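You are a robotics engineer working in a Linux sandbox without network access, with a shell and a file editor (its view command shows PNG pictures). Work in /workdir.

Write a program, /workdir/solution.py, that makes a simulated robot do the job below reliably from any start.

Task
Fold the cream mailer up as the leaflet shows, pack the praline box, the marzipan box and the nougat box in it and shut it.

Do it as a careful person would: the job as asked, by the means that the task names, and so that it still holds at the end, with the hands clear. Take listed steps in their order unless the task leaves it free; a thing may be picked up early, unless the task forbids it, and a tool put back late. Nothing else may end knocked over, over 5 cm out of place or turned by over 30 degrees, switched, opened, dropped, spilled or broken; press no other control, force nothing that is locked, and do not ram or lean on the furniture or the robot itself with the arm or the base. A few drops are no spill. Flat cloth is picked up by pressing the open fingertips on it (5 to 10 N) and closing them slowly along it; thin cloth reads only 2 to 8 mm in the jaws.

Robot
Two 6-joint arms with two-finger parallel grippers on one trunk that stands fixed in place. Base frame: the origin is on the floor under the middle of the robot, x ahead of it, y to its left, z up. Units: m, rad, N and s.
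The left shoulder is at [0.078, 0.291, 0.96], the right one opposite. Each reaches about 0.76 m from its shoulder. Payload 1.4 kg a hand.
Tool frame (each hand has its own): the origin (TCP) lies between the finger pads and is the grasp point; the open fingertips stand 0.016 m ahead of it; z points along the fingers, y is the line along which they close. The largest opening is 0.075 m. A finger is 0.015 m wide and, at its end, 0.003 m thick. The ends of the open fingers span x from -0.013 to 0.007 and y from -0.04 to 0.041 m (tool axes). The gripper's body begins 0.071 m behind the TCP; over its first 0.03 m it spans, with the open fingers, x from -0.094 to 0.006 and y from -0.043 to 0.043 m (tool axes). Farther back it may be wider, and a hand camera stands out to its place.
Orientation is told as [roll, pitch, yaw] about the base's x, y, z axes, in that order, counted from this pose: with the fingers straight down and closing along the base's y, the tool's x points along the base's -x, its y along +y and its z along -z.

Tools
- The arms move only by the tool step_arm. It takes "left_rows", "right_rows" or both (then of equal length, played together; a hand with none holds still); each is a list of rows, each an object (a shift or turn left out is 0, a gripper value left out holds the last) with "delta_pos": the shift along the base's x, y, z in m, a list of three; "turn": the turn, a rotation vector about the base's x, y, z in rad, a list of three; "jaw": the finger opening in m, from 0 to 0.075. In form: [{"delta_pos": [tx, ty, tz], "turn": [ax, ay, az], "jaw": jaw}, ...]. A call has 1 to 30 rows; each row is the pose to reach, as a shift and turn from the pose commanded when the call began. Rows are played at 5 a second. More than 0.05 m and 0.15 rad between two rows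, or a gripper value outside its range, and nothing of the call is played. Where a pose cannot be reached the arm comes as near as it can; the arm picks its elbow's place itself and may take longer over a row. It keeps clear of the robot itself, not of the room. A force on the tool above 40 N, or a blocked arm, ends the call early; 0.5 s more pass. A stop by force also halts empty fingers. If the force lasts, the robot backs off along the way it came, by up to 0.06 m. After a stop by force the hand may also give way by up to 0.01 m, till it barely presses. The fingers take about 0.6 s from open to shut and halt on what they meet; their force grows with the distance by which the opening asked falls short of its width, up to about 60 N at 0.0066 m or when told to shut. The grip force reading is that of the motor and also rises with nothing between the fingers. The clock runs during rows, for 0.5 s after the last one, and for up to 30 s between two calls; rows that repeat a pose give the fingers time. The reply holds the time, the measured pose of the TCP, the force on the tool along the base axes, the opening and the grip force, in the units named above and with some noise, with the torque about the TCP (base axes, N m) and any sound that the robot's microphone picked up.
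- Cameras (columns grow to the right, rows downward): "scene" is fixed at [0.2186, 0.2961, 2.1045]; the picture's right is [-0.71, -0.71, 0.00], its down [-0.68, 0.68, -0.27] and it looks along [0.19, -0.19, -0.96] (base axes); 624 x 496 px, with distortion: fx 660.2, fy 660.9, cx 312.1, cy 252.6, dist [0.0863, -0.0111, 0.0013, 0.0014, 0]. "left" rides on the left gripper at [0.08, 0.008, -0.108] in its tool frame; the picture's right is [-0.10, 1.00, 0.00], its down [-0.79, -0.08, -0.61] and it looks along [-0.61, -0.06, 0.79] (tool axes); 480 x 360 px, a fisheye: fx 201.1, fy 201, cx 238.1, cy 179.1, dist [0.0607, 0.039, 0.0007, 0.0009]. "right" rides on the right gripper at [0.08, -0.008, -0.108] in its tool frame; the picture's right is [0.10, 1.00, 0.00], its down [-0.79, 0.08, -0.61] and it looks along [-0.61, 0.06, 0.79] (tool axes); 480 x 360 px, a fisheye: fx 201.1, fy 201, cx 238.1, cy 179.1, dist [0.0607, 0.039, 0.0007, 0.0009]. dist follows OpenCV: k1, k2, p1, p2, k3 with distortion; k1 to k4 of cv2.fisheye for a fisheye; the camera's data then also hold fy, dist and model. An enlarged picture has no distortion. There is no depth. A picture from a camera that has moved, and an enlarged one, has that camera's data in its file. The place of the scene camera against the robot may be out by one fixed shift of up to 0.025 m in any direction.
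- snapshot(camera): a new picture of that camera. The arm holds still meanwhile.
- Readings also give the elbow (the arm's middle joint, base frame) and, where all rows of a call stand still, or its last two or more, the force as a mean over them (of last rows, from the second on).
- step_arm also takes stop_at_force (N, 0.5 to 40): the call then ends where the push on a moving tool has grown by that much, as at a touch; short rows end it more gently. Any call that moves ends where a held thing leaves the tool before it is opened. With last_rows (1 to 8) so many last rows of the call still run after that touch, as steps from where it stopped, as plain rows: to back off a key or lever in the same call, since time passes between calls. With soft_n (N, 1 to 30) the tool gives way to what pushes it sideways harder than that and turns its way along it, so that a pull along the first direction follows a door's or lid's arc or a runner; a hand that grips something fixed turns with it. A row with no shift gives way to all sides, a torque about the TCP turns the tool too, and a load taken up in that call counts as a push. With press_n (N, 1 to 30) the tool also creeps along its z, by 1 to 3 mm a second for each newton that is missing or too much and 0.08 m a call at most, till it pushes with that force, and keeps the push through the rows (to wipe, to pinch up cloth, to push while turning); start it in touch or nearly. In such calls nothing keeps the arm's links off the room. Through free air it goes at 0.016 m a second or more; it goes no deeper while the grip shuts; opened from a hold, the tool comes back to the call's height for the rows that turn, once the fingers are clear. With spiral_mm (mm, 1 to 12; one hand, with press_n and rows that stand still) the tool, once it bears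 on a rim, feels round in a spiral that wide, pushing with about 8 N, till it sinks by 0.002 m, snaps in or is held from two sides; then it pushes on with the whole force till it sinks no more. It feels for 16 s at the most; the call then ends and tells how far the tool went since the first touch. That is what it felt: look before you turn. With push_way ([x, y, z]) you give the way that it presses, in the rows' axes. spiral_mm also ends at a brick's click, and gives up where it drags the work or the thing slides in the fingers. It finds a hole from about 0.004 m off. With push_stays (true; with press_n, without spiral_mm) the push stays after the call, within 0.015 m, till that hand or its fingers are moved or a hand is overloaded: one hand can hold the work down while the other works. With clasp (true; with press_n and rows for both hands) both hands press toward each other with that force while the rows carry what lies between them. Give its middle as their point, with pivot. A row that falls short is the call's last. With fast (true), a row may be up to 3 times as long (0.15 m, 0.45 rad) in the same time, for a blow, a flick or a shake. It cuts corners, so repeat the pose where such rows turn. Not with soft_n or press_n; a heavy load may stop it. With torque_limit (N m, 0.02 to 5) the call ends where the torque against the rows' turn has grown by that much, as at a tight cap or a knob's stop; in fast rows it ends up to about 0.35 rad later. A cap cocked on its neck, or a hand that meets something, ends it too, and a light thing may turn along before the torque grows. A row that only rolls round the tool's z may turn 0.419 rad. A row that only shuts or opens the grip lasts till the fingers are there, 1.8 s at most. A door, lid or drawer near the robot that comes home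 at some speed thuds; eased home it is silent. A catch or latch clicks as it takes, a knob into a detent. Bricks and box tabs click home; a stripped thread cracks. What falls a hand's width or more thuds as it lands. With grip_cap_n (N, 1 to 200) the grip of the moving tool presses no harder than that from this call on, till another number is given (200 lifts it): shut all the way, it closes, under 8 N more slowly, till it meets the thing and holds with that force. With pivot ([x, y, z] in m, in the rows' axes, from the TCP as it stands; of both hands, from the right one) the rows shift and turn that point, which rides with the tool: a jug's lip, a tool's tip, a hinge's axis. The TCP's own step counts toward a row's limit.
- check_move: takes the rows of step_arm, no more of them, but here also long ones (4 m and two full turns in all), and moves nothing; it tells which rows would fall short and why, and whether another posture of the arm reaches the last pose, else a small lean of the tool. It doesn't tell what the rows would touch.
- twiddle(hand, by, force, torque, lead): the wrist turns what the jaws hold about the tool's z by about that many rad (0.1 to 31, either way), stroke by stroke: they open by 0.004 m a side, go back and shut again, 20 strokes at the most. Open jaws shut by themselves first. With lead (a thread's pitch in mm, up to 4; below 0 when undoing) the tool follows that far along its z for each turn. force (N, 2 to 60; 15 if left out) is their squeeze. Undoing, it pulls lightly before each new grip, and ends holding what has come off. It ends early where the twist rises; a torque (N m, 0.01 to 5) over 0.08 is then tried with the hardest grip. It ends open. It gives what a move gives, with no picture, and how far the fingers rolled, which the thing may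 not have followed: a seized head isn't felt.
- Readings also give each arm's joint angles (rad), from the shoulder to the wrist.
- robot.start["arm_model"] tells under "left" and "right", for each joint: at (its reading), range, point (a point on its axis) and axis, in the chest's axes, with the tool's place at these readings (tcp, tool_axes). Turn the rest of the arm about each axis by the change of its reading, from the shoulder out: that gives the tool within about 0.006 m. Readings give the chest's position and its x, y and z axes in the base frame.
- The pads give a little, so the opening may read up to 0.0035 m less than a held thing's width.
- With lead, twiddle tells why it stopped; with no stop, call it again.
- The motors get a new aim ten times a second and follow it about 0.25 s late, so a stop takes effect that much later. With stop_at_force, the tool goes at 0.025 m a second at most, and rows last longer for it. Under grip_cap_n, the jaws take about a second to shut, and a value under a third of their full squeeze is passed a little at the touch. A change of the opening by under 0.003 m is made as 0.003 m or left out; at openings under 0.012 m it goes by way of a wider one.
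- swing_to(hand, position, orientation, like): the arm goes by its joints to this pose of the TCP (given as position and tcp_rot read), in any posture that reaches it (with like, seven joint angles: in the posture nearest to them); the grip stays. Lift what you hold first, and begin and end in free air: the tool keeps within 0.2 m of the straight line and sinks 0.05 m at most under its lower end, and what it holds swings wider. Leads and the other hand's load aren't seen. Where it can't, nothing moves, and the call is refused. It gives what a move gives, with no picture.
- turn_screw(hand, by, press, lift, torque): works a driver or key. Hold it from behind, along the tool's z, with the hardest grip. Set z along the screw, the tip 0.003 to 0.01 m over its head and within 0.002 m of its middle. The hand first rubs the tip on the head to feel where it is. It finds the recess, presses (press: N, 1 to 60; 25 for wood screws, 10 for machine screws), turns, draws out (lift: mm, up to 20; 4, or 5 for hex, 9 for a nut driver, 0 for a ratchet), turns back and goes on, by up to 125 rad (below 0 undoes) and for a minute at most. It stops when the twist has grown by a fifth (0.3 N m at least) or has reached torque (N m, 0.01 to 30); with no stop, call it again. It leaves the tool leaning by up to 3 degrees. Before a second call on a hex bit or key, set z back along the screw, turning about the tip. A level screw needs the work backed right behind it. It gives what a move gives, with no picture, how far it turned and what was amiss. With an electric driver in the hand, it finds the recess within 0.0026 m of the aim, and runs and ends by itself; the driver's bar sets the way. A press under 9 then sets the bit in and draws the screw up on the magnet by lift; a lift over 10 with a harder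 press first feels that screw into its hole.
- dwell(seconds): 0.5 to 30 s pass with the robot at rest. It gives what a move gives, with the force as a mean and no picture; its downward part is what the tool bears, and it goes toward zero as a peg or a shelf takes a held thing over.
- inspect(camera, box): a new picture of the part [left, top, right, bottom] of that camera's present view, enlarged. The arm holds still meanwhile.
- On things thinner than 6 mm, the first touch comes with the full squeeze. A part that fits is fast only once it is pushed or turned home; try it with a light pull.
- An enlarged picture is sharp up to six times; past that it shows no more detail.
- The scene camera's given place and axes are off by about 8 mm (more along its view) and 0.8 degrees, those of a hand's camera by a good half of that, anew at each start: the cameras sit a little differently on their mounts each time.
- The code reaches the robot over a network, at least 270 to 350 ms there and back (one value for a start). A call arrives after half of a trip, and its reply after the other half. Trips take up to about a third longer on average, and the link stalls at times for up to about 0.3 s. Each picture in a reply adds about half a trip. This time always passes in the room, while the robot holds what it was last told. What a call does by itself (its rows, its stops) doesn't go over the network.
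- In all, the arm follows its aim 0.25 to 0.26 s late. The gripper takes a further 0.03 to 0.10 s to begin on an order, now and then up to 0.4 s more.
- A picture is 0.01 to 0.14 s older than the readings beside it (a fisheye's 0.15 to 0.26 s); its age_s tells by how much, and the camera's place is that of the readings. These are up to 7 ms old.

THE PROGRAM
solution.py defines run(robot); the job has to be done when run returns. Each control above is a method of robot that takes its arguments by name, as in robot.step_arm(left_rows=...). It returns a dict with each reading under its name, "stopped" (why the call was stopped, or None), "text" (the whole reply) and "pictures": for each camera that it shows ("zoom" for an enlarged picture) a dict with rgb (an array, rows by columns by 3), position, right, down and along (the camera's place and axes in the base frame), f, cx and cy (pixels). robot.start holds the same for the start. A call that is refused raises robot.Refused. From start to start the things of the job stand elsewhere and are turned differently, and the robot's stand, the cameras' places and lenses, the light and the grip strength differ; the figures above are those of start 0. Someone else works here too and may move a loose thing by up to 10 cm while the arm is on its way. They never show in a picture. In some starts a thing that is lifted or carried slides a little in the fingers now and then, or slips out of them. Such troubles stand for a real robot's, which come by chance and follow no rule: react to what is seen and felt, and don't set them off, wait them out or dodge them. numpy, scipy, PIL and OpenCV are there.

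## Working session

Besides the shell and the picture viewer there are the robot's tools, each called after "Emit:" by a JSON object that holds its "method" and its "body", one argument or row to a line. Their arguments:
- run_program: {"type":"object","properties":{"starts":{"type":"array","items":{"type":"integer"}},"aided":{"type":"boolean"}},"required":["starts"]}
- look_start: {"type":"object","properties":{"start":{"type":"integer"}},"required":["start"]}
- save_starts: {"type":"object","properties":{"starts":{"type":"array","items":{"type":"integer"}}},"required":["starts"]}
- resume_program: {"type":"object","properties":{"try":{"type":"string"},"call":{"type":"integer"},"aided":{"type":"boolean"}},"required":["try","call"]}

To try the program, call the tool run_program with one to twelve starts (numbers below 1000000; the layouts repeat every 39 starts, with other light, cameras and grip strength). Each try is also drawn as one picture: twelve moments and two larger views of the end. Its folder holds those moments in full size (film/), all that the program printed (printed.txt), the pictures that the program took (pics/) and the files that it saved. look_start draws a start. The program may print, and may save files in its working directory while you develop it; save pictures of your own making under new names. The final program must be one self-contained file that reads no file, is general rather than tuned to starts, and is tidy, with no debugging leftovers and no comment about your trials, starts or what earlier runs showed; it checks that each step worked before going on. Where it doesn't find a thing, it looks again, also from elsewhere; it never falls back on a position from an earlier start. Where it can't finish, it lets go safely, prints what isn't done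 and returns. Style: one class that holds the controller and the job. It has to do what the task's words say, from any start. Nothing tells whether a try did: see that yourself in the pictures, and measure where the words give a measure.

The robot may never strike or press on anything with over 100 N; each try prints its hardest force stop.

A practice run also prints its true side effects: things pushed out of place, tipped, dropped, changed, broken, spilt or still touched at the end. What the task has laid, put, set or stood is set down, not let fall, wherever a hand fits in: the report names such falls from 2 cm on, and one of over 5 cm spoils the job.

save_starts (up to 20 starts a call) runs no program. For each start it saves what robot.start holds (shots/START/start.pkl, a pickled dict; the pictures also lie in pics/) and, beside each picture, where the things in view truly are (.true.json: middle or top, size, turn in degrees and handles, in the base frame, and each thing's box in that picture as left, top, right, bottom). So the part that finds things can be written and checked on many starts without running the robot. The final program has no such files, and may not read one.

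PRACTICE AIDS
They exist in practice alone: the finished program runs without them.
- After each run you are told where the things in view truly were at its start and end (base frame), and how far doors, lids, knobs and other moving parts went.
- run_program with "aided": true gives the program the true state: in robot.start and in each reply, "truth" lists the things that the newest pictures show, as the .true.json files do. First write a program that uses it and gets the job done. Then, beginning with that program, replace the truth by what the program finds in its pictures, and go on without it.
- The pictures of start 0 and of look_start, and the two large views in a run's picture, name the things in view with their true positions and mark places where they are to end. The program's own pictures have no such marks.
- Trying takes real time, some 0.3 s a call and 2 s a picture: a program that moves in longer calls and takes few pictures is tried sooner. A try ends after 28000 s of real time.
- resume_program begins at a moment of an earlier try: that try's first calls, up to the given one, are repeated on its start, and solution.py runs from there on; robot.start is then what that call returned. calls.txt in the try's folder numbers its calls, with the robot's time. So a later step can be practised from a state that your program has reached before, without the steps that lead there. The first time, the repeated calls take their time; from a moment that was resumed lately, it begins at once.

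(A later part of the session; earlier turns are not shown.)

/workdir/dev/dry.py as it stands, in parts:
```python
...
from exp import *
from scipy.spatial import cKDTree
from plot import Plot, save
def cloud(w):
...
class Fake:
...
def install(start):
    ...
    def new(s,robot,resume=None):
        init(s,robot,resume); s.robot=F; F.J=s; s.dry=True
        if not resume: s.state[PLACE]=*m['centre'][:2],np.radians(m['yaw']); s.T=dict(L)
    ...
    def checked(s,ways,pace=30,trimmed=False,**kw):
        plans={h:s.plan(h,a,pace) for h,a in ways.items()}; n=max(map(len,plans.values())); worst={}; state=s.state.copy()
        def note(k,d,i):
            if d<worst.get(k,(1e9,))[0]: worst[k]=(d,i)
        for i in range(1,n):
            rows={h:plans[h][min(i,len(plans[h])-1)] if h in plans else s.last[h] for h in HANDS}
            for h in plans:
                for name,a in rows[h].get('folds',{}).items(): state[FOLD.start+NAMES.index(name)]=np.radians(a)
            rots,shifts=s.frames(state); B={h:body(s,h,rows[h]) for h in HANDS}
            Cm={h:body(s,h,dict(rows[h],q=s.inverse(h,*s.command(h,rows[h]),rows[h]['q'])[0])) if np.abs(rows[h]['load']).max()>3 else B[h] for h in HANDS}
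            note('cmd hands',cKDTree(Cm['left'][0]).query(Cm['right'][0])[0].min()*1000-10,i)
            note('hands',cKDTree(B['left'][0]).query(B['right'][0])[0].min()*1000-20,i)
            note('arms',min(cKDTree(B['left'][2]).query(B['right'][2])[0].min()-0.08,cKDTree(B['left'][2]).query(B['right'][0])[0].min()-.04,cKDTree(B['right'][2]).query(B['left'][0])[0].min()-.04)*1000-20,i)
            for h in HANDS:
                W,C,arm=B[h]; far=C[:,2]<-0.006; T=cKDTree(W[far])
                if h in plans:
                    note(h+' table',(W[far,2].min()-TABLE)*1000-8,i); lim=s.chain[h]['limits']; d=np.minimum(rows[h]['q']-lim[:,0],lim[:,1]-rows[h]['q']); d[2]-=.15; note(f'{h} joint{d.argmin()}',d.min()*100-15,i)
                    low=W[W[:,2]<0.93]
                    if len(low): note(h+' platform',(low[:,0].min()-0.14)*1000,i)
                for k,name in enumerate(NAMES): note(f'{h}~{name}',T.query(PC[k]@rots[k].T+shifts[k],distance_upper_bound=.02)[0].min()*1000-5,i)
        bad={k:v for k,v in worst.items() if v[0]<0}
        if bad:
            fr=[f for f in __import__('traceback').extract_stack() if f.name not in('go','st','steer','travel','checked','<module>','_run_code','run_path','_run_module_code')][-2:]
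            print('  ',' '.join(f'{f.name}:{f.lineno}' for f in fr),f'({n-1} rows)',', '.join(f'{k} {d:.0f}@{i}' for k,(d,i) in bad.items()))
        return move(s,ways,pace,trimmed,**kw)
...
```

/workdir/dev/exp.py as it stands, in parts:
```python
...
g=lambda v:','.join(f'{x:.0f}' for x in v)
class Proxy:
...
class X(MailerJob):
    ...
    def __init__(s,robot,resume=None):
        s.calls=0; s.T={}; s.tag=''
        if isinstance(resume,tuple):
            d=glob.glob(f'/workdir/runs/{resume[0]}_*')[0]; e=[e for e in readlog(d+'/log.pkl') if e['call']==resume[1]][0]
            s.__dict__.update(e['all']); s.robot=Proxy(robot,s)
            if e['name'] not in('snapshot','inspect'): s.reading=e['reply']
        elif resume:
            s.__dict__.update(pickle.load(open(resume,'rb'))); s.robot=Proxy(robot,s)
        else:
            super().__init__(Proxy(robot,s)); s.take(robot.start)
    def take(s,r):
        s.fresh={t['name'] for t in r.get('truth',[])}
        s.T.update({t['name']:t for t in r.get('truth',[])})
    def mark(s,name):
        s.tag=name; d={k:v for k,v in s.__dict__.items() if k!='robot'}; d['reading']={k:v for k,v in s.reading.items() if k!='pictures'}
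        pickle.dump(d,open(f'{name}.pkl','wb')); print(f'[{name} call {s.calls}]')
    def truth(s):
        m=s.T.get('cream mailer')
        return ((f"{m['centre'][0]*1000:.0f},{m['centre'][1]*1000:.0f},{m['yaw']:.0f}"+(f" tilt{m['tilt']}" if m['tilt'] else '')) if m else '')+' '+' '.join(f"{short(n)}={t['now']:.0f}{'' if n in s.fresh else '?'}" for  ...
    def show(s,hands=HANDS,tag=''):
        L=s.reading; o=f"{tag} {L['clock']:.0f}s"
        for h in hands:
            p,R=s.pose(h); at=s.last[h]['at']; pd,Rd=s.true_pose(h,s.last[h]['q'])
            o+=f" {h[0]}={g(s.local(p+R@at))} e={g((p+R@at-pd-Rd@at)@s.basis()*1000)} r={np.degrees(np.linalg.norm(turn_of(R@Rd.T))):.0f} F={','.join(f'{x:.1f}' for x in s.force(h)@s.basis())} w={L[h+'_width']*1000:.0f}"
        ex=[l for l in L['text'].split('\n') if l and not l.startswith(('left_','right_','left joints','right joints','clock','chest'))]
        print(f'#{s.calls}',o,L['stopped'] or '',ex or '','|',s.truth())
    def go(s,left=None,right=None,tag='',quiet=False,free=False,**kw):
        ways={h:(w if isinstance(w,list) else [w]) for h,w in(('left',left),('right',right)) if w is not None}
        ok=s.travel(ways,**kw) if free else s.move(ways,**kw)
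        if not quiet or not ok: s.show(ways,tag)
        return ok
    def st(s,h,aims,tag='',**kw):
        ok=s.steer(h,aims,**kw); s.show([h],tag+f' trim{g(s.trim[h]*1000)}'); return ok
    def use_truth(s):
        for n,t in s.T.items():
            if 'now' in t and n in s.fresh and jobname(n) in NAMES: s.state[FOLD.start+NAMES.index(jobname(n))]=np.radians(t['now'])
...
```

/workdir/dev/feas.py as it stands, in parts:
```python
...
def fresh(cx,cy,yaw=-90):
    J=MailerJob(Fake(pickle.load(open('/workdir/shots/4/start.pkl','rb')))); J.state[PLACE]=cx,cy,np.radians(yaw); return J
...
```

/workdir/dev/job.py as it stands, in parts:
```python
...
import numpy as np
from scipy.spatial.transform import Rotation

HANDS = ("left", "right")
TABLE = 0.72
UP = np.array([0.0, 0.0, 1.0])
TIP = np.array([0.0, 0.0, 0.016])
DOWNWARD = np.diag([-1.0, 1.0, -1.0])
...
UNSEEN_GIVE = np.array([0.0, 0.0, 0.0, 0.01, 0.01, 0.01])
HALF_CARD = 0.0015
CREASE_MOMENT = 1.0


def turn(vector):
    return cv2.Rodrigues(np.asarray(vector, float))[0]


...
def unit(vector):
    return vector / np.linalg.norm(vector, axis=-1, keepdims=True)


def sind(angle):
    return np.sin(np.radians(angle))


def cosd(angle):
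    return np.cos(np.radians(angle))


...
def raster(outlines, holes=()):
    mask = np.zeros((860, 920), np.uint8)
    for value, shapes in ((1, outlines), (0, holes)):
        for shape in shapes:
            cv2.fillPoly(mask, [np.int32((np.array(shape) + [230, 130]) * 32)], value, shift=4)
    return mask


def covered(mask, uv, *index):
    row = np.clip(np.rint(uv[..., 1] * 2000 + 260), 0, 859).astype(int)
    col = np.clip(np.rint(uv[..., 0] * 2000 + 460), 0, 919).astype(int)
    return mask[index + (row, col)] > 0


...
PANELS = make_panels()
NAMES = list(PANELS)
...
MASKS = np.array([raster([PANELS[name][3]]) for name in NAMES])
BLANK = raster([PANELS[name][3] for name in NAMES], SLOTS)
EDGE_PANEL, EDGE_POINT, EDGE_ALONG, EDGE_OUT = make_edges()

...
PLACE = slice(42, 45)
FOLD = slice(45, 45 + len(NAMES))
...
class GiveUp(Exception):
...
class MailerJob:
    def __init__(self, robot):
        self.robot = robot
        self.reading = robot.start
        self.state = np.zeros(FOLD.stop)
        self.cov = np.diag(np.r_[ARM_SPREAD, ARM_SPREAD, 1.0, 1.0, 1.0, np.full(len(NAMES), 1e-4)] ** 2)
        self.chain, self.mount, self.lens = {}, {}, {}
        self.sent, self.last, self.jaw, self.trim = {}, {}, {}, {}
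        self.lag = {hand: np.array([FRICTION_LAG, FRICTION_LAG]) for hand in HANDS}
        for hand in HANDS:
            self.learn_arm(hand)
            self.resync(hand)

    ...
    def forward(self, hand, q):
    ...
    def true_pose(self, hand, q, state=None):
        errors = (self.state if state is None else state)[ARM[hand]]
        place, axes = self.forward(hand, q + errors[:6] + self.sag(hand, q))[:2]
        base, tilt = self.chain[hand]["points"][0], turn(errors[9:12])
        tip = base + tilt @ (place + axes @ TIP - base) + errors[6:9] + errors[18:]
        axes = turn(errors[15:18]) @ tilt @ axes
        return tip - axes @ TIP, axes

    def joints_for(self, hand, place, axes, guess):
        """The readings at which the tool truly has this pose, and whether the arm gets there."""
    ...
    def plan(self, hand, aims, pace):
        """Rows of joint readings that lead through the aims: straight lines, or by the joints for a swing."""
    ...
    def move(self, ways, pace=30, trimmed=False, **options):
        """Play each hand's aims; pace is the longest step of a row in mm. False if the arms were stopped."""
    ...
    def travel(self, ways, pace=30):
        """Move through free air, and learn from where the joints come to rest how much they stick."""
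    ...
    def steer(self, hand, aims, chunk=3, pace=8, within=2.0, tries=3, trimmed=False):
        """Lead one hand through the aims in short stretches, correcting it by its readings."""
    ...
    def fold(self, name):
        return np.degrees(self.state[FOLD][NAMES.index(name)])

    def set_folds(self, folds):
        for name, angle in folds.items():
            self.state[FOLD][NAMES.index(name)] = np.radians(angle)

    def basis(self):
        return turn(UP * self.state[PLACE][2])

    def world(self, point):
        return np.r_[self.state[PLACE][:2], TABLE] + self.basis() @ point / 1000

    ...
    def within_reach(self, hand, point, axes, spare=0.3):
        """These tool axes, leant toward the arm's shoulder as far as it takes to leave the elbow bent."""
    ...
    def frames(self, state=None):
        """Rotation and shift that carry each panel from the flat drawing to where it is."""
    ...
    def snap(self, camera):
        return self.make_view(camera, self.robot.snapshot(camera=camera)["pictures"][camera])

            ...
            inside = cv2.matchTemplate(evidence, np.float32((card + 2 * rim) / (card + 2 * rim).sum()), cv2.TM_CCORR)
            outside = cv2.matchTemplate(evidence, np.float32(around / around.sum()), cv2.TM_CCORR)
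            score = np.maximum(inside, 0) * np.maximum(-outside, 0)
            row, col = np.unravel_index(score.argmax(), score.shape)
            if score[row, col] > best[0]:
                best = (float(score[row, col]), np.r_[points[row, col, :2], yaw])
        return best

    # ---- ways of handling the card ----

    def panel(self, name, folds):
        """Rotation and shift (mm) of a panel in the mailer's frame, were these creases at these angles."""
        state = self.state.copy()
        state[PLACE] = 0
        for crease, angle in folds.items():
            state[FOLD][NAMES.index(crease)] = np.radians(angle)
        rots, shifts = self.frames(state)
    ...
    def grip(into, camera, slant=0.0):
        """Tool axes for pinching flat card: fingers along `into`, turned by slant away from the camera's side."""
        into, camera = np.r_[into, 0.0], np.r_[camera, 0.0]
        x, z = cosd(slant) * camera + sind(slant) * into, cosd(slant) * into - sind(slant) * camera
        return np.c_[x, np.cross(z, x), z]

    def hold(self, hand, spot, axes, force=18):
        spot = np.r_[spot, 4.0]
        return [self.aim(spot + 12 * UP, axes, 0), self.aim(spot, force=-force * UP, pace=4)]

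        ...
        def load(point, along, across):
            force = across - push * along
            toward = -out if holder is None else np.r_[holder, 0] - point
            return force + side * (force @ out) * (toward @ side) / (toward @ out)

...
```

Emit:
{"method": "resume_program", "body": {
  "try": "021_start12",
  "call": 19
}}

```text
start 12: the program ran to its end; ended at 58 s after 17 calls; force stops 0; side effects: none; picture: runs/028_start12/film.png
truly, at the start (base frame, m): cream mailer middle [0.421, 0.167, 0.721], turned -84.0 degrees; praline box middle [0.623, -0.085, 0.739], turned -102.0 degrees; cream mailer inside top [0.425, 0.168, 0.723], turned -84.0 degrees; marzipan box middle [0.607, -0.161, 0.738], turned -102.0 degrees; nougat box middle [0.59, -0.237, 0.738], turned -102.0 degrees; cream mailer front wall middle [0.336, 0.158, 0.721], turned to 0.0 degrees (shut 90.0, open 0.0); cream mailer right front ear middle [0.348, 0.05, 0.721], turned to -0.0 degrees (shut 90.0, open 0.0); cream mailer right outer wall middle [0.433, 0.048, 0.721], turned to -0.0 degrees (shut 90.0, open 0.0); cream mailer left front ear middle [0.326, 0.267, 0.721], turned to -0.0 degrees (shut 90.0, open 0.0); cream mailer right wall top middle [0.437, 0.013, 0.721], turned to 0.0 degrees (shut 90.0, open 0.0); cream mailer right inner wall middle [0.441, -0.021, 0.721], turned to 0.0 degrees (shut 90.0, open 0.0); cream mailer left outer wall middle [0.408, 0.287, 0.721], turned to -0.0 degrees (shut 90.0, open 0.0); cream mailer back wall middle [0.506, 0.176, 0.721], turned to -0.0 degrees (shut 90.0, open 0.0); cream mailer right back ear middle [0.516, 0.068, 0.721], turned to 0.0 degrees (shut 90.0, open 0.0); cream mailer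 left wall top middle [0.405, 0.321, 0.721], turned to 0.0 degrees (shut 90.0, open 0.0); cream mailer left back ear middle [0.493, 0.284, 0.721], turned to 0.0 degrees (shut 90.0, open 0.0)
truly, at the end (base frame, m): cream mailer middle [0.421, 0.167, 0.721], turned -84.0 degrees; praline box middle [0.623, -0.085, 0.739], turned -102.0 degrees; cream mailer inside top [0.425, 0.168, 0.723], turned -84.0 degrees; marzipan box middle [0.607, -0.161, 0.738], turned -102.0 degrees; nougat box middle [0.59, -0.237, 0.738], turned -102.0 degrees; cream mailer right front ear middle [0.348, 0.05, 0.721], turned to -0.0 degrees (shut 90.0, open 0.0); cream mailer right outer wall middle [0.433, 0.048, 0.721], turned to -0.0 degrees (shut 90.0, open 0.0); cream mailer front wall middle [0.336, 0.158, 0.721], turned to 0.0 degrees (shut 90.0, open 0.0); cream mailer right wall top middle [0.437, 0.013, 0.721], turned to 0.0 degrees (shut 90.0, open 0.0); cream mailer right inner wall middle [0.441, -0.021, 0.721], turned to 0.0 degrees (shut 90.0, open 0.0); cream mailer right back ear middle [0.516, 0.068, 0.721], turned to 0.0 degrees (shut 90.0, open 0.0); cream mailer back wall middle [0.506, 0.176, 0.721], turned to -0.0 degrees (shut 90.0, open 0.0); cream mailer left front ear middle [0.326, 0.267, 0.721], turned to -0.0 degrees (shut 90.0, open 0.0); cream mailer left outer wall middle [0.408, 0.287, 0.721], turned to -0.0 degrees (shut 90.0, open 0.0); cream mailer left back ear middle [0.493, 0.284, 0.721], turned to 0.0 degrees (shut 90.0, open 0.0); cream mailer right lid wing middle [0.6, 0.085, 0.721], turned to 0.0 degrees (shut 90.0, open 0.0)
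truly, parts that move: cream mailer front wall turns from 90 (shut) to 0 (open) degrees: 0 at the start, 0 to 0 on the way, 0 at the end; cream mailer right front ear turns from 90 (shut) to 0 (open) degrees: -0 at the start, -0 to -0 on the way, -0 at the end; cream mailer right outer wall turns from 90 (shut) to 0 (open) degrees: -0 at the start, -0 to -0 on the way, -0 at the end; cream mailer left front ear turns from 90 (shut) to 0 (open) degrees: -0 at the start, -0 to -0 on the way, -0 at the end; cream mailer right wall top turns from 90 (shut) to 0 (open) degrees: 0 at the start, 0 to 0 on the way, 0 at the end; cream mailer right inner wall turns from 90 (shut) to 0 (open) degrees: 0 at the start, 0 to 0 on the way, 0 at the end; cream mailer left outer wall turns from 90 (shut) to 0 (open) degrees: -0 at the start, -0 to -0 on the way, -0 at the end; cream mailer back wall turns from 90 (shut) to 0 (open) degrees: -0 at the start, -0 to -0 on the way, -0 at the end
0 0 0.73 right hand would fall short: row 18, 19, 20, 21, 22, 23, 24, 25, 26, 27, 28, 29, 30 (row 18: the arm would meet the robot's body; short by 0.007 m and 0.0 rad; no clear posture reaches the last pose from here)
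0 0 0.77 right hand would fall short: row 27, 28, 29, 30 (row 27: the arm would meet the robot's body; short by 0.012 m and 0.0 rad; no clear posture reaches t
0 0 0.81 right hand would fall short: row 27, 28, 29, 30 (row 27: the arm would meet the robot's body; short by 0.011 m and 0.0 rad; no clear posture reaches t
0 0 0.86 every row is in reach
90 0 0.73 right hand would fall short: row 23, 24, 25, 26, 27, 28, 29, 30 (row 23: the arm would meet the robot's body; short by 0.008 m and 0.0 rad; no clear p
90 0 0.8 right hand would fall short: row 25, 26, 27, 28, 29, 30 (row 25: the arm would meet the robot's body; short by 0.004 m and 0.0 rad; no clear posture r
0 -40 0.73 right hand would fall short: row 11, 12, 13, 14, 15, 16, 17, 18, 19, 20, 21, 22, 23, 24, 25, 26, 27, 28, 29, 30 (row 11: the arm would meet the robot'
0 -40 0.8 right hand would fall short: row 11, 12, 13, 14, 15, 16, 17, 18, 19, 20, 21, 22, 23, 24, 25, 26, 27, 28, 29, 30 (row 11: the arm would meet the robot'
90 -50 0.74 right hand would fall short: row 10, 11, 12, 13, 14, 15, 16, 17, 18, 19, 20, 21, 22, 23, 24, 25, 26, 27, 28, 29, 30 (row 10: the arm would meet the ro
90 -50 0.8 right hand would fall short: row 16, 17, 18, 19, 20, 21, 22, 23, 24, 25, 26, 27, 28, 29, 30 (row 16: the arm would meet the robot's body; short by 0.0
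0 0 right hand would fall short: row 8, 9, 10, 11, 12, 13, 14, 15, 16, 17, 18, 19, 20, 21, 22, 23, 24, 25, 26, 27, 28, 29, 30 (row 8:  [55, 49, 43]
0 20 right hand would fall short: row 19, 20, 21, 22, 23, 24, 25, 26, 27, 28, 29, 30 (row 19: the arm would meet the other arm; short b [18, 13, 7]
0 45 every row is in reach 
90 20 right hand would fall short: row 15, 16, 17, 18, 19, 20, 21, 22, 23, 24, 25, 26, 27, 28, 29, 30 (row 15: the arm would meet the ot [2, 2, 2]
90 45 right hand would fall short: row 29, 30 (row 29: the arm would meet the other arm; short by 0.006 m and 0.0 rad; no clear posture  [1, 1, 0]
```

```bash
cd /workdir
tail -12 runs/027_start12/printed.txt | cut -c1-220; python3 - <<'E'
import pickle,numpy as np
np.set_printoptions(precision=3,suppress=True)
s=pickle.load(open('/workdir/shots/12/start.pkl','rb')); m=s['arm_model']['right']
for k in m: print(k,np.array(m[k]).tolist() if k!='note' else m[k])
print([k for k in s])
E
```

```text
[-5.2 -1.5  4.4]
#38 b30 trim3,-3,-16,-23,1,14 83s l=-88,-82,51 e=-5,-12,-4 r=2 F=0.6,4.8,2.9 w=2   | 422,168,-86 tilt2 FW=8 RFE=2 ROW=2 LFE=88 RBE=2
#40 b60 trim2,-16,-22,-87,-17,52 86s l=-93,-60,52 e=-9,-19,-3 r=5 F=2.6,7.5,-0.7 w=3   | 431,168,-90 tilt1 FW=15 ROW=2 LFE=90 RBE=2
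#42 b88 trim8,7,-38,-130,-49,75 89s l=-94,-28,49 e=-11,-11,6 r=3 F=4.8,8.3,-4.2 w=6   | 449,163,-96 FW=19 LFE=86
[raised call 44]
#45 firm 91s l=-93,-27,49 e=-9,-10,6 r=4 F=7.4,9.4,-10.8 w=6   | 449,163,-96 FW=21 LFE=86
#47 flat trim-5,-5,4,14,77,10 100s l=-135,-17,46 e=-12,38,5 r=12 F=-3.1,3.7,-3.5 w=2   | 470,168,-86 tilt1 FW=80 LFE=-12
#49 neg trim1,3,22,110,-42,-12 103s l=-128,-32,50 e=-7,37,10 r=8 F=0.1,-4.9,8.8 w=2   | 469,168,-85 tilt2 FW=78 ROW=2 LFE=-25 RBE=2
#54 over trim47,48,48,255,-55,-38 111s l=-131,-8,45 e=-8,33,5 r=7 F=7.3,-9.8,-10.3 w=2   | 468,168,-85 FW=97 RFE=-4 LFE=-3
#57 back 114s l=-130,-28,46 e=-7,26,5 r=5 F=1.6,-3.3,-1.0 w=2   | 461,170,-81 FW=82 LFE=2
#58 off 117s l=-125,-57,89 e=-0,-1,-1 r=0 F=-0.1,-0.0,0.6 w=30   | 461,170,-81 FW=54 LFE=3
[front call 60]
at [-0.56845, 0.08116, 0.0, 1.65073, 1.4029, 1.57882, -0.56671]
range [[-2.58309, 3.01942], [-1.53589, 2.05949], [0.0, 0.0], [0.03491, 3.05433], [-1.53589, 1.53589], [0.03491, 3.10669], [-2.05949, 2.05949]]
point [[0.06, -0.3, -0.0409], [0.0769, -0.3107, 0.0], [0.0769, -0.3107, 0.0], [0.0949, -0.3223, 0.2631], [0.3068, -0.4576, 0.2831], [0.3405, -0.4792, 0.2094], [0.3073, -0.4583, 0.1738]]
axis [[0.0, 0.0, 1.0], [0.5384, 0.8427, 0.0], [0.0, 0.0, 0.0], [0.5384, 0.8427, 0.0], [0.5384, 0.8427, 0.0], [-0.8427, 0.5384, -0.007], [0.0015, -0.0105, -0.9999]]
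slides [False, False, False, False, False, False, False]
tcp [0.2635, -0.4596, 0.0427]
tool_axes [[-1.0, 0.0018, -0.0016], [0.0019, 0.9999, -0.0105], [0.0015, -0.0105, -0.9999]]
['stopped', 'text', 'clock', 'left_position', 'left_tcp_rot', 'left_ft_force', 'left_wrist_torque', 'left_width', 'left_grip_force', 'left_joint angles', 'left_elbow', 'right_position', 'right_tcp_rot', 'right_ft_force', 'right_wrist_torque', 'right_width', 'right_grip_force', 'right_joint angles', 'right_elbow', 'chest position', 'chest axes', 'pictures', 'arm_model']
```

```bash
cd /workdir; python3 dev/log.py 027 46 62 l; cat runs/027_start12/calls.txt | tail -12 | cut -c1-150
```

```text
46  l=-93,-63,48 aim=-111,-29,43 F=[-4.1  7.5 -3.3] w=10 442,171,-76 FW=22 LFE=69
47  l=-135,-17,46 aim=-123,-55,41 F=[-4.4  1.4  4.5] w=2 470,168,-86 tilt1 FW=80 LFE=-12
49  l=-128,-32,50 aim=-121,-70,40 F=[ 0.1 -4.7  8.2] w=2 469,168,-85 tilt2 FW=78 ROW=2 LFE=-25 RBE=2
52  l=-132,-8,46 aim=-123,-46,41 F=[ 2.5 -0.2 -3.2] w=2 468,168,-85 FW=91 LFE=-3
53  l=-131,-5,45 aim=-123,-41,39 F=[ 5.  -5.2 -6.5] w=2 468,168,-85 FW=97 RFE=-3 LFE=-3
54  l=-131,-8,45 aim=-123,-41,39 F=[ 7.4 -9.5 -9.2] w=2 468,168,-85 FW=97 RFE=-4 LFE=-3
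57  l=-130,-28,46 aim=-123,-54,42 F=[ 0.7 -4.3  4. ] w=2 461,170,-81 FW=82 LFE=2
58  l=-125,-57,89 aim=-125,-56,90 F=[-1.  -0.6  4.6] w=30 461,170,-81 FW=54 LFE=3
49 103.2 s step_arm
50 103.6 s snapshot
51 104.2 s inspect
52 107.6 s step_arm
53 109.4 s step_arm
54 110.7 s step_arm
55 111.2 s snapshot
56 111.7 s inspect
57 114.3 s step_arm
58 117.2 s step_arm
59 117.7 s snapshot
60 118.2 s inspect
```

```bash
cd /workdir; cp dev/job.py dev/job_ctx4.py; python3 - <<'E'
s=open('dev/job.py').read()
s=s.replace('''    mask = np.zeros((860, 920), np.uint8)''','''    mask = np.zeros((960, 1040), np.uint8)''').replace("[230, 130]) * 32","[260, 160]) * 32")
s=s.replace('''def covered(mask, uv, *index):
    row = np.clip(np.rint(uv[..., 1] * 2000 + 260), 0, 859).astype(int)
    col = np.clip(np.rint(uv[..., 0] * 2000 + 460), 0, 919).astype(int)
    return mask[index + (row, col)] > 0
''','''def look_up(table, uv, *index):
    row = np.clip(uv[..., 1] * 2000 + 320.5, 0, 959).astype(int)
    col = np.clip(uv[..., 0] * 2000 + 520.5, 0, 1039).astype(int)
    return table[index + (row, col)]


def covered(mask, uv, *index):
    return look_up(mask, uv, *index) > 0


def make_hand():
    """Points on the shut hand in its own axes, and the side to which each moves as the fingers open."""
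    points = []
    for z in (16, 11, 5, -1, -8, -15, -23, -32, -42, -53):
        back = np.interp(z, (-54, -49, -40, -21, 16), (-96, -75, -57, -39, -7))
        thick = np.interp(z, (-64, -40, -11, 16), (24, 18.6, 6.6, 2))
        points += [(x, s * y, z, s) for x in np.linspace(back, 6.5, 3 + int(-back / 11)) for s in (1, -1) for y in (0, thick)]
    points += [(x, y, z, 0) for x in np.linspace(-96, 6, 8) for y in np.linspace(-46, 46, 7) for z in (-60, -85)]
    points += [(-44 + 29 * cosd(a), 29 * sind(a), z, 0) for a in range(0, 360, 45) for z in range(-100, -170, -16)]
    points += [(x, 0, -125, 0) for x in range(-10, 70, 12)]
    points += [(85 + x, y, -115 + z, 0) for x in (-18, 18) for y in (-22, 0, 22) for z in (-18, 0, 18)]
    points = np.array(points)
    return points[:, :3] / 1000, np.outer(points[:, 3], (0, 0.5, 0))
''')
s=s.replace('''EDGE_PANEL, EDGE_POINT''','''GAPS = np.array([np.uint8(np.minimum(cv2.distanceTransform(1 - mask, cv2.DIST_L2, 5), 255)) for mask in MASKS])
HAND, HAND_SIDE = make_hand()
BALL = unit(np.array([p for p in np.ndindex(3, 3, 3) if p.count(1) in (0, 2)]) - 1.0)
PLATFORM = (np.array([-0.1, 0.0, 0.5]), 0.0, np.array([0.262, 0.6, 0.367]))
EDGE_PANEL, EDGE_POINT''',1)
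s=s.replace("from scipy.spatial.transform import Rotation","from scipy.spatial import cKDTree\nfrom scipy.spatial.transform import Rotation")
s=s.replace('''        self.lag = {hand''','''        self.blocks = [PLATFORM]
        self.spring = {name: 24.0 if PANELS[name][2][1] else 40.0 for name in NAMES}
        self.lag = {hand''',1)
i=s.index("    # ---- ways of handling the card ----")
j=s.index("    def hold(self, hand, spot")
new='''    # ---- keeping clear ----

    def scene(self, folds):
        """The panels' frames, were these creases at these angles."""
        state = self.state.copy()
        for name, angle in folds.items():
            state[FOLD][NAMES.index(name)] = np.radians(angle)
        return self.frames(state)

    def body(self, hand, q, jaw):
        """Points on the hand and the forearm."""
        place, axes = self.true_pose(hand, q)
        joints = self.forward(hand, q)[2]
        centres = np.r_[np.linspace(joints[2], joints[3], 6), joints[4:]]
        return np.r_[place + (HAND + jaw * HAND_SIDE) @ axes.T, (centres[:, None] + 0.042 * BALL).reshape(-1, 3)]

    def obstacle(self, hand):
        return cKDTree(self.body(hand, self.last[hand]["q"], self.last[hand]["jaw"]))

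    def room(self, points, scene, touch, other):
        """The least spare distance in mm. touch tells, by panel, how much of the fingers may meet it."""
        rots, shifts = scene
        reach = np.r_[(TIP[2] - HAND[:, 2]) * 1000, np.full(len(points) - len(HAND), 1e3)]
        local = np.einsum("kji,knj->kni", rots, points - shifts[:, None]) if False else (points - shifts[:, None]) @ rots
        gaps = np.hypot(look_up(GAPS, local, np.arange(len(NAMES))[:, None]) / 2, local[..., 2] * 1000) - 5
        for name in touch.keys() & NAMES:
            gaps[NAMES.index(name), reach < touch[name]] = np.inf
        spare = [gaps.min(), (points[reach >= touch.get("table", 0), 2].min() - TABLE) * 1000 - 4]
        for centre, yaw, half in self.blocks:
            spare.append((np.abs((points - centre) @ turn(UP * yaw)) - half).max(1).min() * 1000 - 8)
        if other is not None:
            spare.append(other.query(points[::2], distance_upper_bound=0.06)[0].min() * 1000 - 22)
        return min(spare)

    def slack(self, hand, q):
        """How far the joints are from their stops, on a scale like that of the room."""
        limits = self.chain[hand]["limits"]
        return 70 * (np.minimum(q - limits[:, 0], limits[:, 1] - q) - (0.1, 0.1, 0.2, 0.08, 0.15, 0.08)).min()

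    def rehearse(self, hand, aims, other=None):
        """The spare room at each aim, up to the first that cannot be taken, and the arm's points there."""
        q, spares, bodies = self.chain[hand]["rest"], [], []
        for aim in aims:
            if aim["axes"][2, 2] > 0.35:
                break
            q, possible = self.joints_for(hand, aim["point"] - aim["axes"] @ aim["at"], aim["axes"], q)
            if not possible or self.slack(hand, q) < 0:
                break
            points = self.body(hand, q, aim["jaw"])
            spare = self.room(points, aim["scene"], aim.get("touch", {}), other)
            if spare < 0:
                break
            spares.append(min(spare, self.slack(hand, q), 12))
            bodies.append(points)
        return spares, bodies

    def go_to(self, hand, aim):
        """Bring the hand to the aim through free air, by the first way that is clear."""
        place, axes = self.true_pose(hand, self.last[hand]["q"])
        scene, other, best = self.scene({}), self.obstacle(OTHER[hand]), (-np.inf, None)
        for rise, fall in ((0, 0), (0, 0.06), (0.06, 0), (0.06, 0.06), (0, 0.13), (0.13, 0), (0.13, 0.13), (0.2, 0.2)):
            way = [dict(point=place + axes @ TIP + rise * UP)] * (rise > 0)
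            way += [dict(aim, point=aim["point"] + fall * UP, swing=True)] + [aim] * (fall > 0)
            try:
                rows = self.plan(hand, way, 30)[1:]
            except GiveUp:
                continue
            spares = [self.room(self.body(hand, row["q"], row["jaw"]), scene, {}, other) for row in rows]
            score = np.minimum(np.array(spares) - np.minimum(np.arange(len(rows)), np.arange(len(rows))[::-1]).clip(0, 3) * 3, 0).sum()
            if score > best[0]:
                best = (score, way)
            if score == 0:
                break
        return self.travel({hand: best[1] or [dict(aim, swing=True)]})

    def park(self, hand):
        """Stand off to the hand's own side, with the camera on the mailer."""
        side, centre = 1 if hand == "left" else -1, np.r_[self.state[PLACE][:2], TABLE + 0.03]
        for lean, swing in ((35, 55), (35, 40), (25, 55), (45, 40), (25, 30), (15, 30)):
            bearing = turn(UP * side * np.radians(-swing))
            axes = bearing @ turn([0, np.radians(-lean + 12), 0]) @ DOWNWARD
            point = centre + bearing @ np.array([-sind(lean), 0, cosd(lean)]) * 0.3 - axes @ (self.lens[hand][0] - TIP)
            aim = dict(point=point, axes=axes, at=TIP, jaw=0.075, scene=self.scene({}))
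            if self.rehearse(hand, [aim])[0]:
                return self.go_to(hand, aim)
        raise GiveUp(f"the {hand} hand finds no place to look from")

    # ---- ways of handling the card ----

    def course(self, *stops, step=8):
        """Crease angles in small steps from the present ones through the stops."""
        path = [{name: self.fold(name) for stop in stops for name in stop}]
        for stop in stops:
            start = path[-1]
            count = int(np.ceil(max(abs(angle - start[name]) for name, angle in stop.items()) / step))
            path += [{name: angle + (stop.get(name, angle) - angle) * (i + 1) / count for name, angle in start.items()}
                     for i in range(count)]
        return path

    def at_rest(self, path):
        """Where the creases spring back to after this course."""
        rest = path[0]
        for folds in path:
            rest = {name: np.clip(rest[name], angle - self.spring[name], angle + self.spring[name]) for name, angle in folds.items()}
        return rest

    @staticmethod
    def pinches(name):
        """Ways to pinch a panel: the fingertips' spot and the tool's axes on the flat blank."""
        _, hinge, axis, outline = PANELS[name]
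        outline, mask = np.array(outline) / 1000, MASKS[NAMES.index(name)]
        centre, out = (outline.min(0) + outline.max(0)) / 2, np.array([-axis[1], axis[0]])
        for angle in range(-105, 106, 15):
            into = -turn(UP * np.radians(angle)) @ np.r_[out, 0]
            across = np.cross(UP, into)
            for share in (0, -0.2, 0.2):
                line = centre + across[:2] * share * np.ptp(outline @ across[:2]) - np.outer(np.arange(120) / 1000, into[:2])
                spot = line[np.argmin(covered(mask, line))] + 0.021 * into[:2]
                if covered(mask, spot + 0.008 * BALL[:, :2]).all() and (spot - np.array(hinge) / 1000) @ out > 0.018:
                    for side in (1, -1):
                        yield np.r_[spot, 0], np.c_[side * across, np.cross(into, side * across), into]

    @staticmethod
    def on_panel(name, grasp, scene, jaw=0.0, back=0.0, **more):
        """An aim that rides with a panel, `back` behind the grasp along the fingers."""
        (spot, grip), rot, shift = grasp, scene[0][NAMES.index(name)], scene[1][NAMES.index(name)]
        return dict(point=rot @ (spot - back * grip[:, 2]) + shift, axes=rot @ grip, at=TIP, jaw=jaw, scene=scene,
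                    touch={name: 75}, **more)

    def find_hold(self, hand, bodies, scenes, spots, name="floor"):
        """Aims for pressing the card down with the shut fingers, clear of the other arm's way, or None."""
        other, best = cKDTree(np.concatenate(bodies)), (-np.inf, None)
        touch = {name: 8, "table": 8}
        for rank, spot in enumerate(spots):
            point = self.world(np.r_[spot, 4.0])
            bearing = np.arctan2(*(point - self.chain[hand]["points"][0])[1::-1])
            for lean, side, heading in HOLD_WAYS:
                cost = 2 * rank + max(0, np.hypot(lean, side) - 12) / 2.5
                if 12 - cost <= best[0]:
                    continue
                axes = turn(UP * bearing) @ turn(np.radians([side, -lean, 0])) @ turn(UP * np.radians(heading)) @ DOWNWARD
                aim = dict(point=point, axes=axes, at=TIP, jaw=0.0, touch=touch)
                aims = [dict(aim, scene=scene) for scene in scenes] + [dict(aim, point=point + h * UP, scene=scenes[0]) for h in (0.02, 0.05)]
                spares = self.rehearse(hand, aims, other)[0]
                if len(spares) == len(aims) and min(spares) - cost > best[0]:
                    best = (min(spares) - cost, aim)
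        return best[1]

    def press(self, hand, aim, force):
        self.go_to(hand, dict(aim, point=aim["point"] + 0.05 * UP))
        self.move({hand: [dict(aim, point=aim["point"] + 0.01 * UP), dict(aim, load=np.r_[-force * UP, 0, 0, 0], pace=4)]}, 15)

    def let_go(self, hand, aim):
        self.move({hand: [dict(aim, point=aim["point"] + 0.004 * UP), dict(aim, point=aim["point"] + 0.05 * UP)]}, 15)

    def plan_bend(self, hands, name, path, least=None):
        """The hand, pinch and hold that lead the creases farthest along the course, and how far that is."""
        scenes, found = [self.scene(folds) for folds in path], []
        for hand in hands:
            for grasp in self.pinches(name):
                aims = [self.on_panel(name, grasp, scenes[0], OPEN, back) for back in (0, 0.022, 0.045)]
                spares, bodies = self.rehearse(hand, aims + [self.on_panel(name, grasp, scene, 0.003) for scene in scenes])
                if len(spares) - len(aims) >= (least or len(path)):
                    found.append((len(spares) - len(aims), min(spares[:-1]) + np.mean(spares), hand, grasp, bodies))
        for count, _, hand, grasp, bodies in sorted(found, key=lambda way: way[:2], reverse=True)[:10]:
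            rest = self.scene(self.at_rest(path[:count]))
            spares, more = self.rehearse(hand, [self.on_panel(name, grasp, rest, OPEN, back) for back in (0, 0.022, 0.045)])
            hold = len(spares) == 3 and self.find_hold(OTHER[hand], bodies + more, scenes[:count:3] + [scenes[count - 1]], FLOOR_SPOTS)
            if hold:
                return hand, grasp, hold, path[:count]
        return None

    def bend(self, name, plan):
        """Pinch the panel, lead it along the course while the other hand holds the floor, and ease it back."""
        hand, grasp, hold, path = plan
        self.press(OTHER[hand], hold, 12)
        self.go_to(hand, self.on_panel(name, grasp, self.scene({}), OPEN, 0.045))
        self.glance(hand)
        scene = self.scene({})
        self.steer(hand, [self.on_panel(name, grasp, scene, OPEN, back) for back in (0.045, 0)], pace=12)
        self.move({hand: [self.on_panel(name, grasp, scene, 0.008, rows=3, ease=True), self.on_panel(name, grasp, scene, rows=4)]}, trimmed=True)
        aims = [self.on_panel(name, grasp, self.scene(folds), folds=folds) for folds in path[1:]]
        self.move({hand: aims + [dict(aims[-1], rows=3)]}, 10)
        self.peak(hand, name, path[-1])
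        rest = self.at_rest(path)
        aims = [self.on_panel(name, grasp, self.scene(folds), folds=folds) for folds in self.course(rest)[1:]]
        scene = self.scene(rest)
        self.move({hand: aims + [self.on_panel(name, grasp, scene, OPEN, rows=4), self.on_panel(name, grasp, scene, OPEN, 0.045)]}, 12)
        self.let_go(OTHER[hand], hold)

'''
new=new.replace('np.einsum("kji,knj->kni", rots, points - shifts[:, None]) if False else ','')
s=s[:i]+new+s[j:]
s=s.replace('''HALF_CARD = 0.0015
''','''HALF_CARD = 0.0015
OTHER = {"left": "right", "right": "left"}
OPEN = 0.03
FLOOR_SPOTS = [(0, 0), (-30, 0), (30, 0), (0, -22), (0, 22), (-55, 0), (55, 0), (-45, -22), (45, -22), (-45, 22), (45, 22)]
HOLD_WAYS = sorted(((lean, side, heading) for lean in (0, 12, 22, 32, 40) for side in (0, -18, 18)
                    for heading in (0, -30, 30, -60, 60, -90, 90)), key=lambda way: np.hypot(*way[:2]))
''')
open('dev/job.py','w').write(s)
E
cat > /tmp/t1.py <<'E'
import sys,time; sys.path.insert(0,'/workdir/dev')
from feas import *
def desc(J,name,p):
    if not p: return 'NONE'
    h,gr,hold,path=p; o=h[0]
    for f in (path[0],path[-1]):
        a=J.on_panel(name,gr,J.scene(f)); z=-a['axes'][:,2]@J.basis(); o+=f" [{g(f.values())}] up={g(z*100)}"
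    return o+f" hold {g(J.local(hold['point'])[:2])} lean {np.degrees(np.arccos(-hold['axes'][2,2])):.0f}"
if __name__=='__main__':
  for pose in((.42,.17,-85),(.33,.2,-90)):
    J=fresh(*pose); print(pose)
    for side in('left','right'):
        E=side+' back ear'
        for folds,stops in(({E:75,'back':0},[{'back':90}]),({E:75,'back':35},[{'back':90}]),({E:75,'back':48},[{E:-24}]),({E:0,'back':48},[{'back':130}]),({E:0,'back':88},[{E:114}])):
            J.state[FOLD]=0; J.set_folds(folds); t=time.time(); p=J.plan_bend(HANDS,E,J.course(*stops),4); print(' ',side,desc(J,E,p),f'{time.time()-t:.1f}s')
E
python3 /tmp/t1.py
```

```text
(0.42, 0.17, -85)
  left l [0] up=-26,0,97 [60] up=-26,-84,48 hold 30,-0 lean 12 2.1s
  left l [35] up=-22,-7,97 [90] up=-22,-84,50 hold 0,0 lean 37 4.4s
  left l [75] up=-25,-52,82 [22] up=-90,-9,43 hold 30,-0 lean 12 2.0s
  left NONE 0.5s
  left l [0] up=-71,2,71 [30] up=-61,-33,72 hold 0,0 lean 22 2.0s
  right r [0] up=25,-26,93 [38] up=25,-77,58 hold 0,0 lean 12 14.5s
  right r [35] up=25,-32,91 [74] up=25,-83,50 hold 0,0 lean 22 5.9s
  right r [75] up=25,-52,82 [22] up=90,-9,43 hold 0,0 lean 12 1.0s
  right NONE 0.4s
  right NONE 0.4s
(0.33, 0.2, -90)
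  left l [0] up=-25,26,93 [60] up=-25,-68,69 hold 0,0 lean 22 2.1s
  left l [35] up=-18,19,97 [82] up=-18,-58,79 hold 0,0 lean 28 3.4s
  left l [75] up=-25,-52,82 [22] up=-90,-9,43 hold 0,0 lean 12 1.2s
  left NONE 0.5s
  left l [0] up=-71,2,71 [46] up=-49,-48,72 hold 30,-0 lean 12 1.6s
  right r [0] up=26,0,97 [60] up=26,-84,48 hold 0,0 lean 12 9.6s
  right r [35] up=22,-7,97 [90] up=22,-84,50 hold -30,0 lean 28 2.3s
  right r [75] up=22,-29,93 [14] up=84,18,51 hold 0,0 lean 12 1.0s
  right NONE 0.5s
  right NONE 0.4s
```

```bash
cd /workdir; python3 - <<'E'
s=open('dev/job.py').read()
j=s.index("    def hold(self, hand, spot")
s=s[:j]+'''    def lift_aims(self, name, line, axes, push):
        """Aims that press one fingertip against a flat panel's cut edge and raise the panel by friction."""
        _, hinge, axis, outline = PANELS[name]
        out = np.array([-axis[1], axis[0], 0.0])
        hinge, length = np.array([hinge[0], line, 1.5]), (np.array(outline) - hinge).dot(out[:2]).max()
        at, beside = (0, 14 * np.sign(axes[:, 1] @ out), 16), hinge + (length + 6) * out - 1.5 * UP
        aims = [self.aim(beside + 25 * UP, axes, 28, at=at), self.aim(beside, axes, 28, -3 * UP, at=at, pace=5),
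                self.aim(beside, axes, 28, -3 * UP, at=at, rows=2),
                self.aim(hinge + length * out - UP, axes, 28, -4 * UP - push * out, at=at, rows=5)]
        for a in range(5, 51, 5):
            along, across = cosd(a) * out + sind(a) * UP, cosd(a) * UP - sind(a) * out
            aims.append(self.aim(hinge + length * along - UP, axes, 28, min(1.5, a / 13) * across - push * along, at=at, pace=3))
        return aims + [self.aim(hinge + 46 * out + 42 * UP, axes, 28, at=at, rows=3),
                       self.aim(hinge + (length + 8) * out + 35 * UP, axes, 28, at=at)]

    def tip_up_aims(self, name, line, axes):
        """Aims that get one finger under a slightly raised ear and push it upright."""
        _, hinge, axis, _ = PANELS[name]
        out = np.array([-axis[1], axis[0], 0.0])
        at = (0, 25 * np.sign(axes[:, 1] @ out), 16)
        return [self.aim(np.array([hinge[0], line, height]) + far * out, axes, 50, at=at, pace=6) for far, height in
                ((60, 30), (57, 9), (38, 14), (21, 23), (2, 28), (-10, 28), (16, 30), (25, 70))]
'''
open('dev/job.py','w').write(s)
s=open('dev/exp.py').read()
s=s.replace('''            s.__dict__.update(e['all']); s.robot=Proxy(robot,s)''','''            s.fill(robot); s.__dict__.update(e['all']); s.robot=Proxy(robot,s)''').replace('''            s.__dict__.update(pickle.load(open(resume,'rb')));''','''            s.fill(robot); s.__dict__.update(pickle.load(open(resume,'rb')));''')
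s=s.replace('''    def take(s,r):''','''    def fill(s,robot):
        MailerJob.__init__(s,type('R',(),dict(start=pickle.load(open('/workdir/shots/12/start.pkl','rb')))))
    def true_place(s):
        m=s.T['cream mailer']; return np.r_[m['centre'][:2],np.radians(m['yaw'])]
    def glance(s,h):
        s.snap(h); s.cheat()
    def cheat(s):
        if s.dry: return
        if not hasattr(s,'offset'): s.offset=s.state[PLACE]-s.true_place()
        s.use_truth()
        if 'cream mailer' in s.fresh: s.state[PLACE]=s.true_place()+s.offset
    def look(s,tag='look'):
        for h in HANDS: s.park(h)
        for h in HANDS: s.glance(h)
        if not s.dry: print(f'#{s.calls}',tag,f"{s.reading['clock']:.0f}s",s.truth())
    def peak(s,h,name,folds): s.show([h],f'peak {g(folds.values())}')
    def take(s,r):''',1)
s+='''
def desc(J,name,p):
    if not p: return 'NONE'
    h,gr,hold,path=p; o=h[0]
    for f in (path[0],path[-1]):
        a=J.on_panel(name,gr,J.scene(f)); z=-a['axes'][:,2]@J.basis(); o+=f" [{g(f.values())}] up={g(z*100)}"
    return o+f" hold {g(J.local(hold['point'])[:2])} lean {np.degrees(np.arccos(-hold['axes'][2,2])):.0f}"
'''
open('dev/exp.py','w').write(s)
s=open('dev/dry.py').read()
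s=s.replace("s.robot=F; F.J=s; s.dry=True","s.robot=F; F.J=s; s.dry=True; F.clock=0")
open('dev/dry.py','w').write(s)
E
cat > solution.py <<'E'
import sys, re; sys.path.insert(0,'/workdir/dev')
from exp import *
def bend(J,name,*stops,least=None,hands=HANDS):
    p=J.plan_bend(hands,name,J.course(*stops),least); print(name,desc(J,name,p))
    if p: J.bend(name,p); J.look()
    return p
def run(robot):
    J=X(robot,'/workdir/runs/021_start12/cal.pkl'); A=J.attitude; E='left back ear'; J.cheat()
    J.look()
    ax=J.within_reach('left',(-140,84,0),A(0,-14,-10)); W=J.lift_aims(E,84,ax,9)
    B=[J.body('left',J.reach('left',a['point']-a['axes']@a['at'],a['axes'],J.chain['left']['rest']),.05) for a in W[::4]+J.tip_up_aims(E,84,ax)]
    H=J.find_hold('right',B,[J.scene({})],[(60,84),(40,84),(72,84)],'back'); print(J.local(H['point']),np.degrees(np.arccos(-H['axes'][2,2])))
    J.press('right',H,18); J.go_to('left',W[0]); J.glance('left'); W=J.lift_aims(E,84,ax,9)
    J.go(W[:4],tag='edge'); J.go(W[4:-2],tag='50'); J.go(W[-2:],tag='off'); J.glance('left')
    if not J.dry and J.fold(E)<14: return
    W=J.tip_up_aims(E,84,ax); J.st('left',W[:2],'low'); J.go(W[2:6],trimmed=True,tag='up'); J.go(W[6:],quiet=True)
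    if J.dry: J.set_folds({E:80})
    J.let_go('right',H); J.look(); J.mark('ear')
    bend(J,E,{'back':88},least=6); J.mark('s1')
    bend(J,E,{'back':88},least=5); J.mark('s2')
E
python3 dev/dry.py 12
```

```text
   park:731 go_to:720 (11 rows) cmd hands -10@11, hands -20@11, arms -12@11
[60. 84.  4.] 21.999999999999996
   press:796 go_to:720 (19 rows) cmd hands -9@2, hands -19@2, arms -14@4
   park:731 go_to:720 (19 rows) cmd hands -10@19, hands -20@19, arms -14@13
[ear] 57s
left back ear l [-0] up=-17,0,98 [59] up=-17,-84,51 hold 30,-0 lean 12
   press:796 go_to:720 (18 rows) cmd hands -10@1, hands -20@1, arms -30@6
   bend:822 press:797 (7 rows) hands -5@1
   bend:5 bend:827 (7 rows) left~left back ear -1@4
   bend:5 bend:829 (19 rows) left~left back ear -3@1
   bend:5 bend:834 (22 rows) left~left back ear -1@12
   park:731 go_to:720 (16 rows) cmd hands -6@16, hands -16@16
   park:731 go_to:720 (18 rows) cmd hands -10@15, hands -20@15, arms -30@10
[s1] 98s
left back ear l [19] up=-15,20,97 [80] up=-15,-76,64 hold 0,-22 lean 22
   press:796 go_to:720 (12 rows) cmd hands -9@1, hands -19@1, arms -50@6
   bend:822 press:797 (7 rows) arms -16@1
   bend:823 go_to:720 (26 rows) left joint3 -5@26
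   bend:5 bend:826 (7 rows) left joint3 -5@1
   bend:5 bend:827 (7 rows) left~left back ear -5@7
   bend:5 bend:829 (19 rows) left~left back ear -5@17
   bend:5 bend:834 (20 rows) left~left back ear -5@2
   park:731 go_to:720 (21 rows) arms -21@21
   park:731 go_to:720 (12 rows) cmd hands -10@10, hands -20@10, arms -50@4
[s2] 139s
dry time 139
```

```bash
cd /workdir; python3 - <<'E'
s=open('dev/job.py').read()
i=s.index("        side, centre = 1 if hand"); j=s.index("            if self.rehearse(hand, [aim])[0]:")
s=s[:i]+'''        side = 1 if hand == "left" else -1
        for ahead, aside, height, lean in ((-0.03, 0.19, 0.12, 12), (-0.03, 0.2, 0.16, 25), (0.02, 0.21, 0.16, 0), (-0.06, 0.25, 0.2, 30)):
            point = np.r_[self.state[PLACE][:2] + (ahead, side * aside), TABLE + height]
            aim = dict(point=point, axes=turn(np.radians([-side * 22, -lean, 0])) @ DOWNWARD, at=TIP, jaw=0.075, scene=self.scene({}))
'''+s[j:]
s=s.replace("other, best = cKDTree(np.concatenate(bodies)), (-np.inf, None)","other, best = cKDTree(np.concatenate(bodies + [self.obstacle(OTHER[hand]).data])), (-np.inf, None)")
open('dev/job.py','w').write(s)
s=open('dev/dry.py').read()
s=s.replace("                for k,name in enumerate(NAMES): note(","                for k,name in enumerate(NAMES):\n                    if not any(name in a.get('touch',{}) for a in ways.get(h,[])) and (h in plans): note(")
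s=s.replace("d.min()*100-15","d.min()*100-6")
open('dev/dry.py','w').write(s)
E
python3 dev/dry.py 12
```

```text
[60. 84.  4.] 21.999999999999996
[ear] 54s
left back ear l [-0] up=-17,0,98 [59] up=-17,-84,51 hold 30,-0 lean 12
[s1] 96s
left back ear l [19] up=-15,20,97 [80] up=-15,-76,64 hold 0,-22 lean 22
[s2] 136s
dry time 136
```

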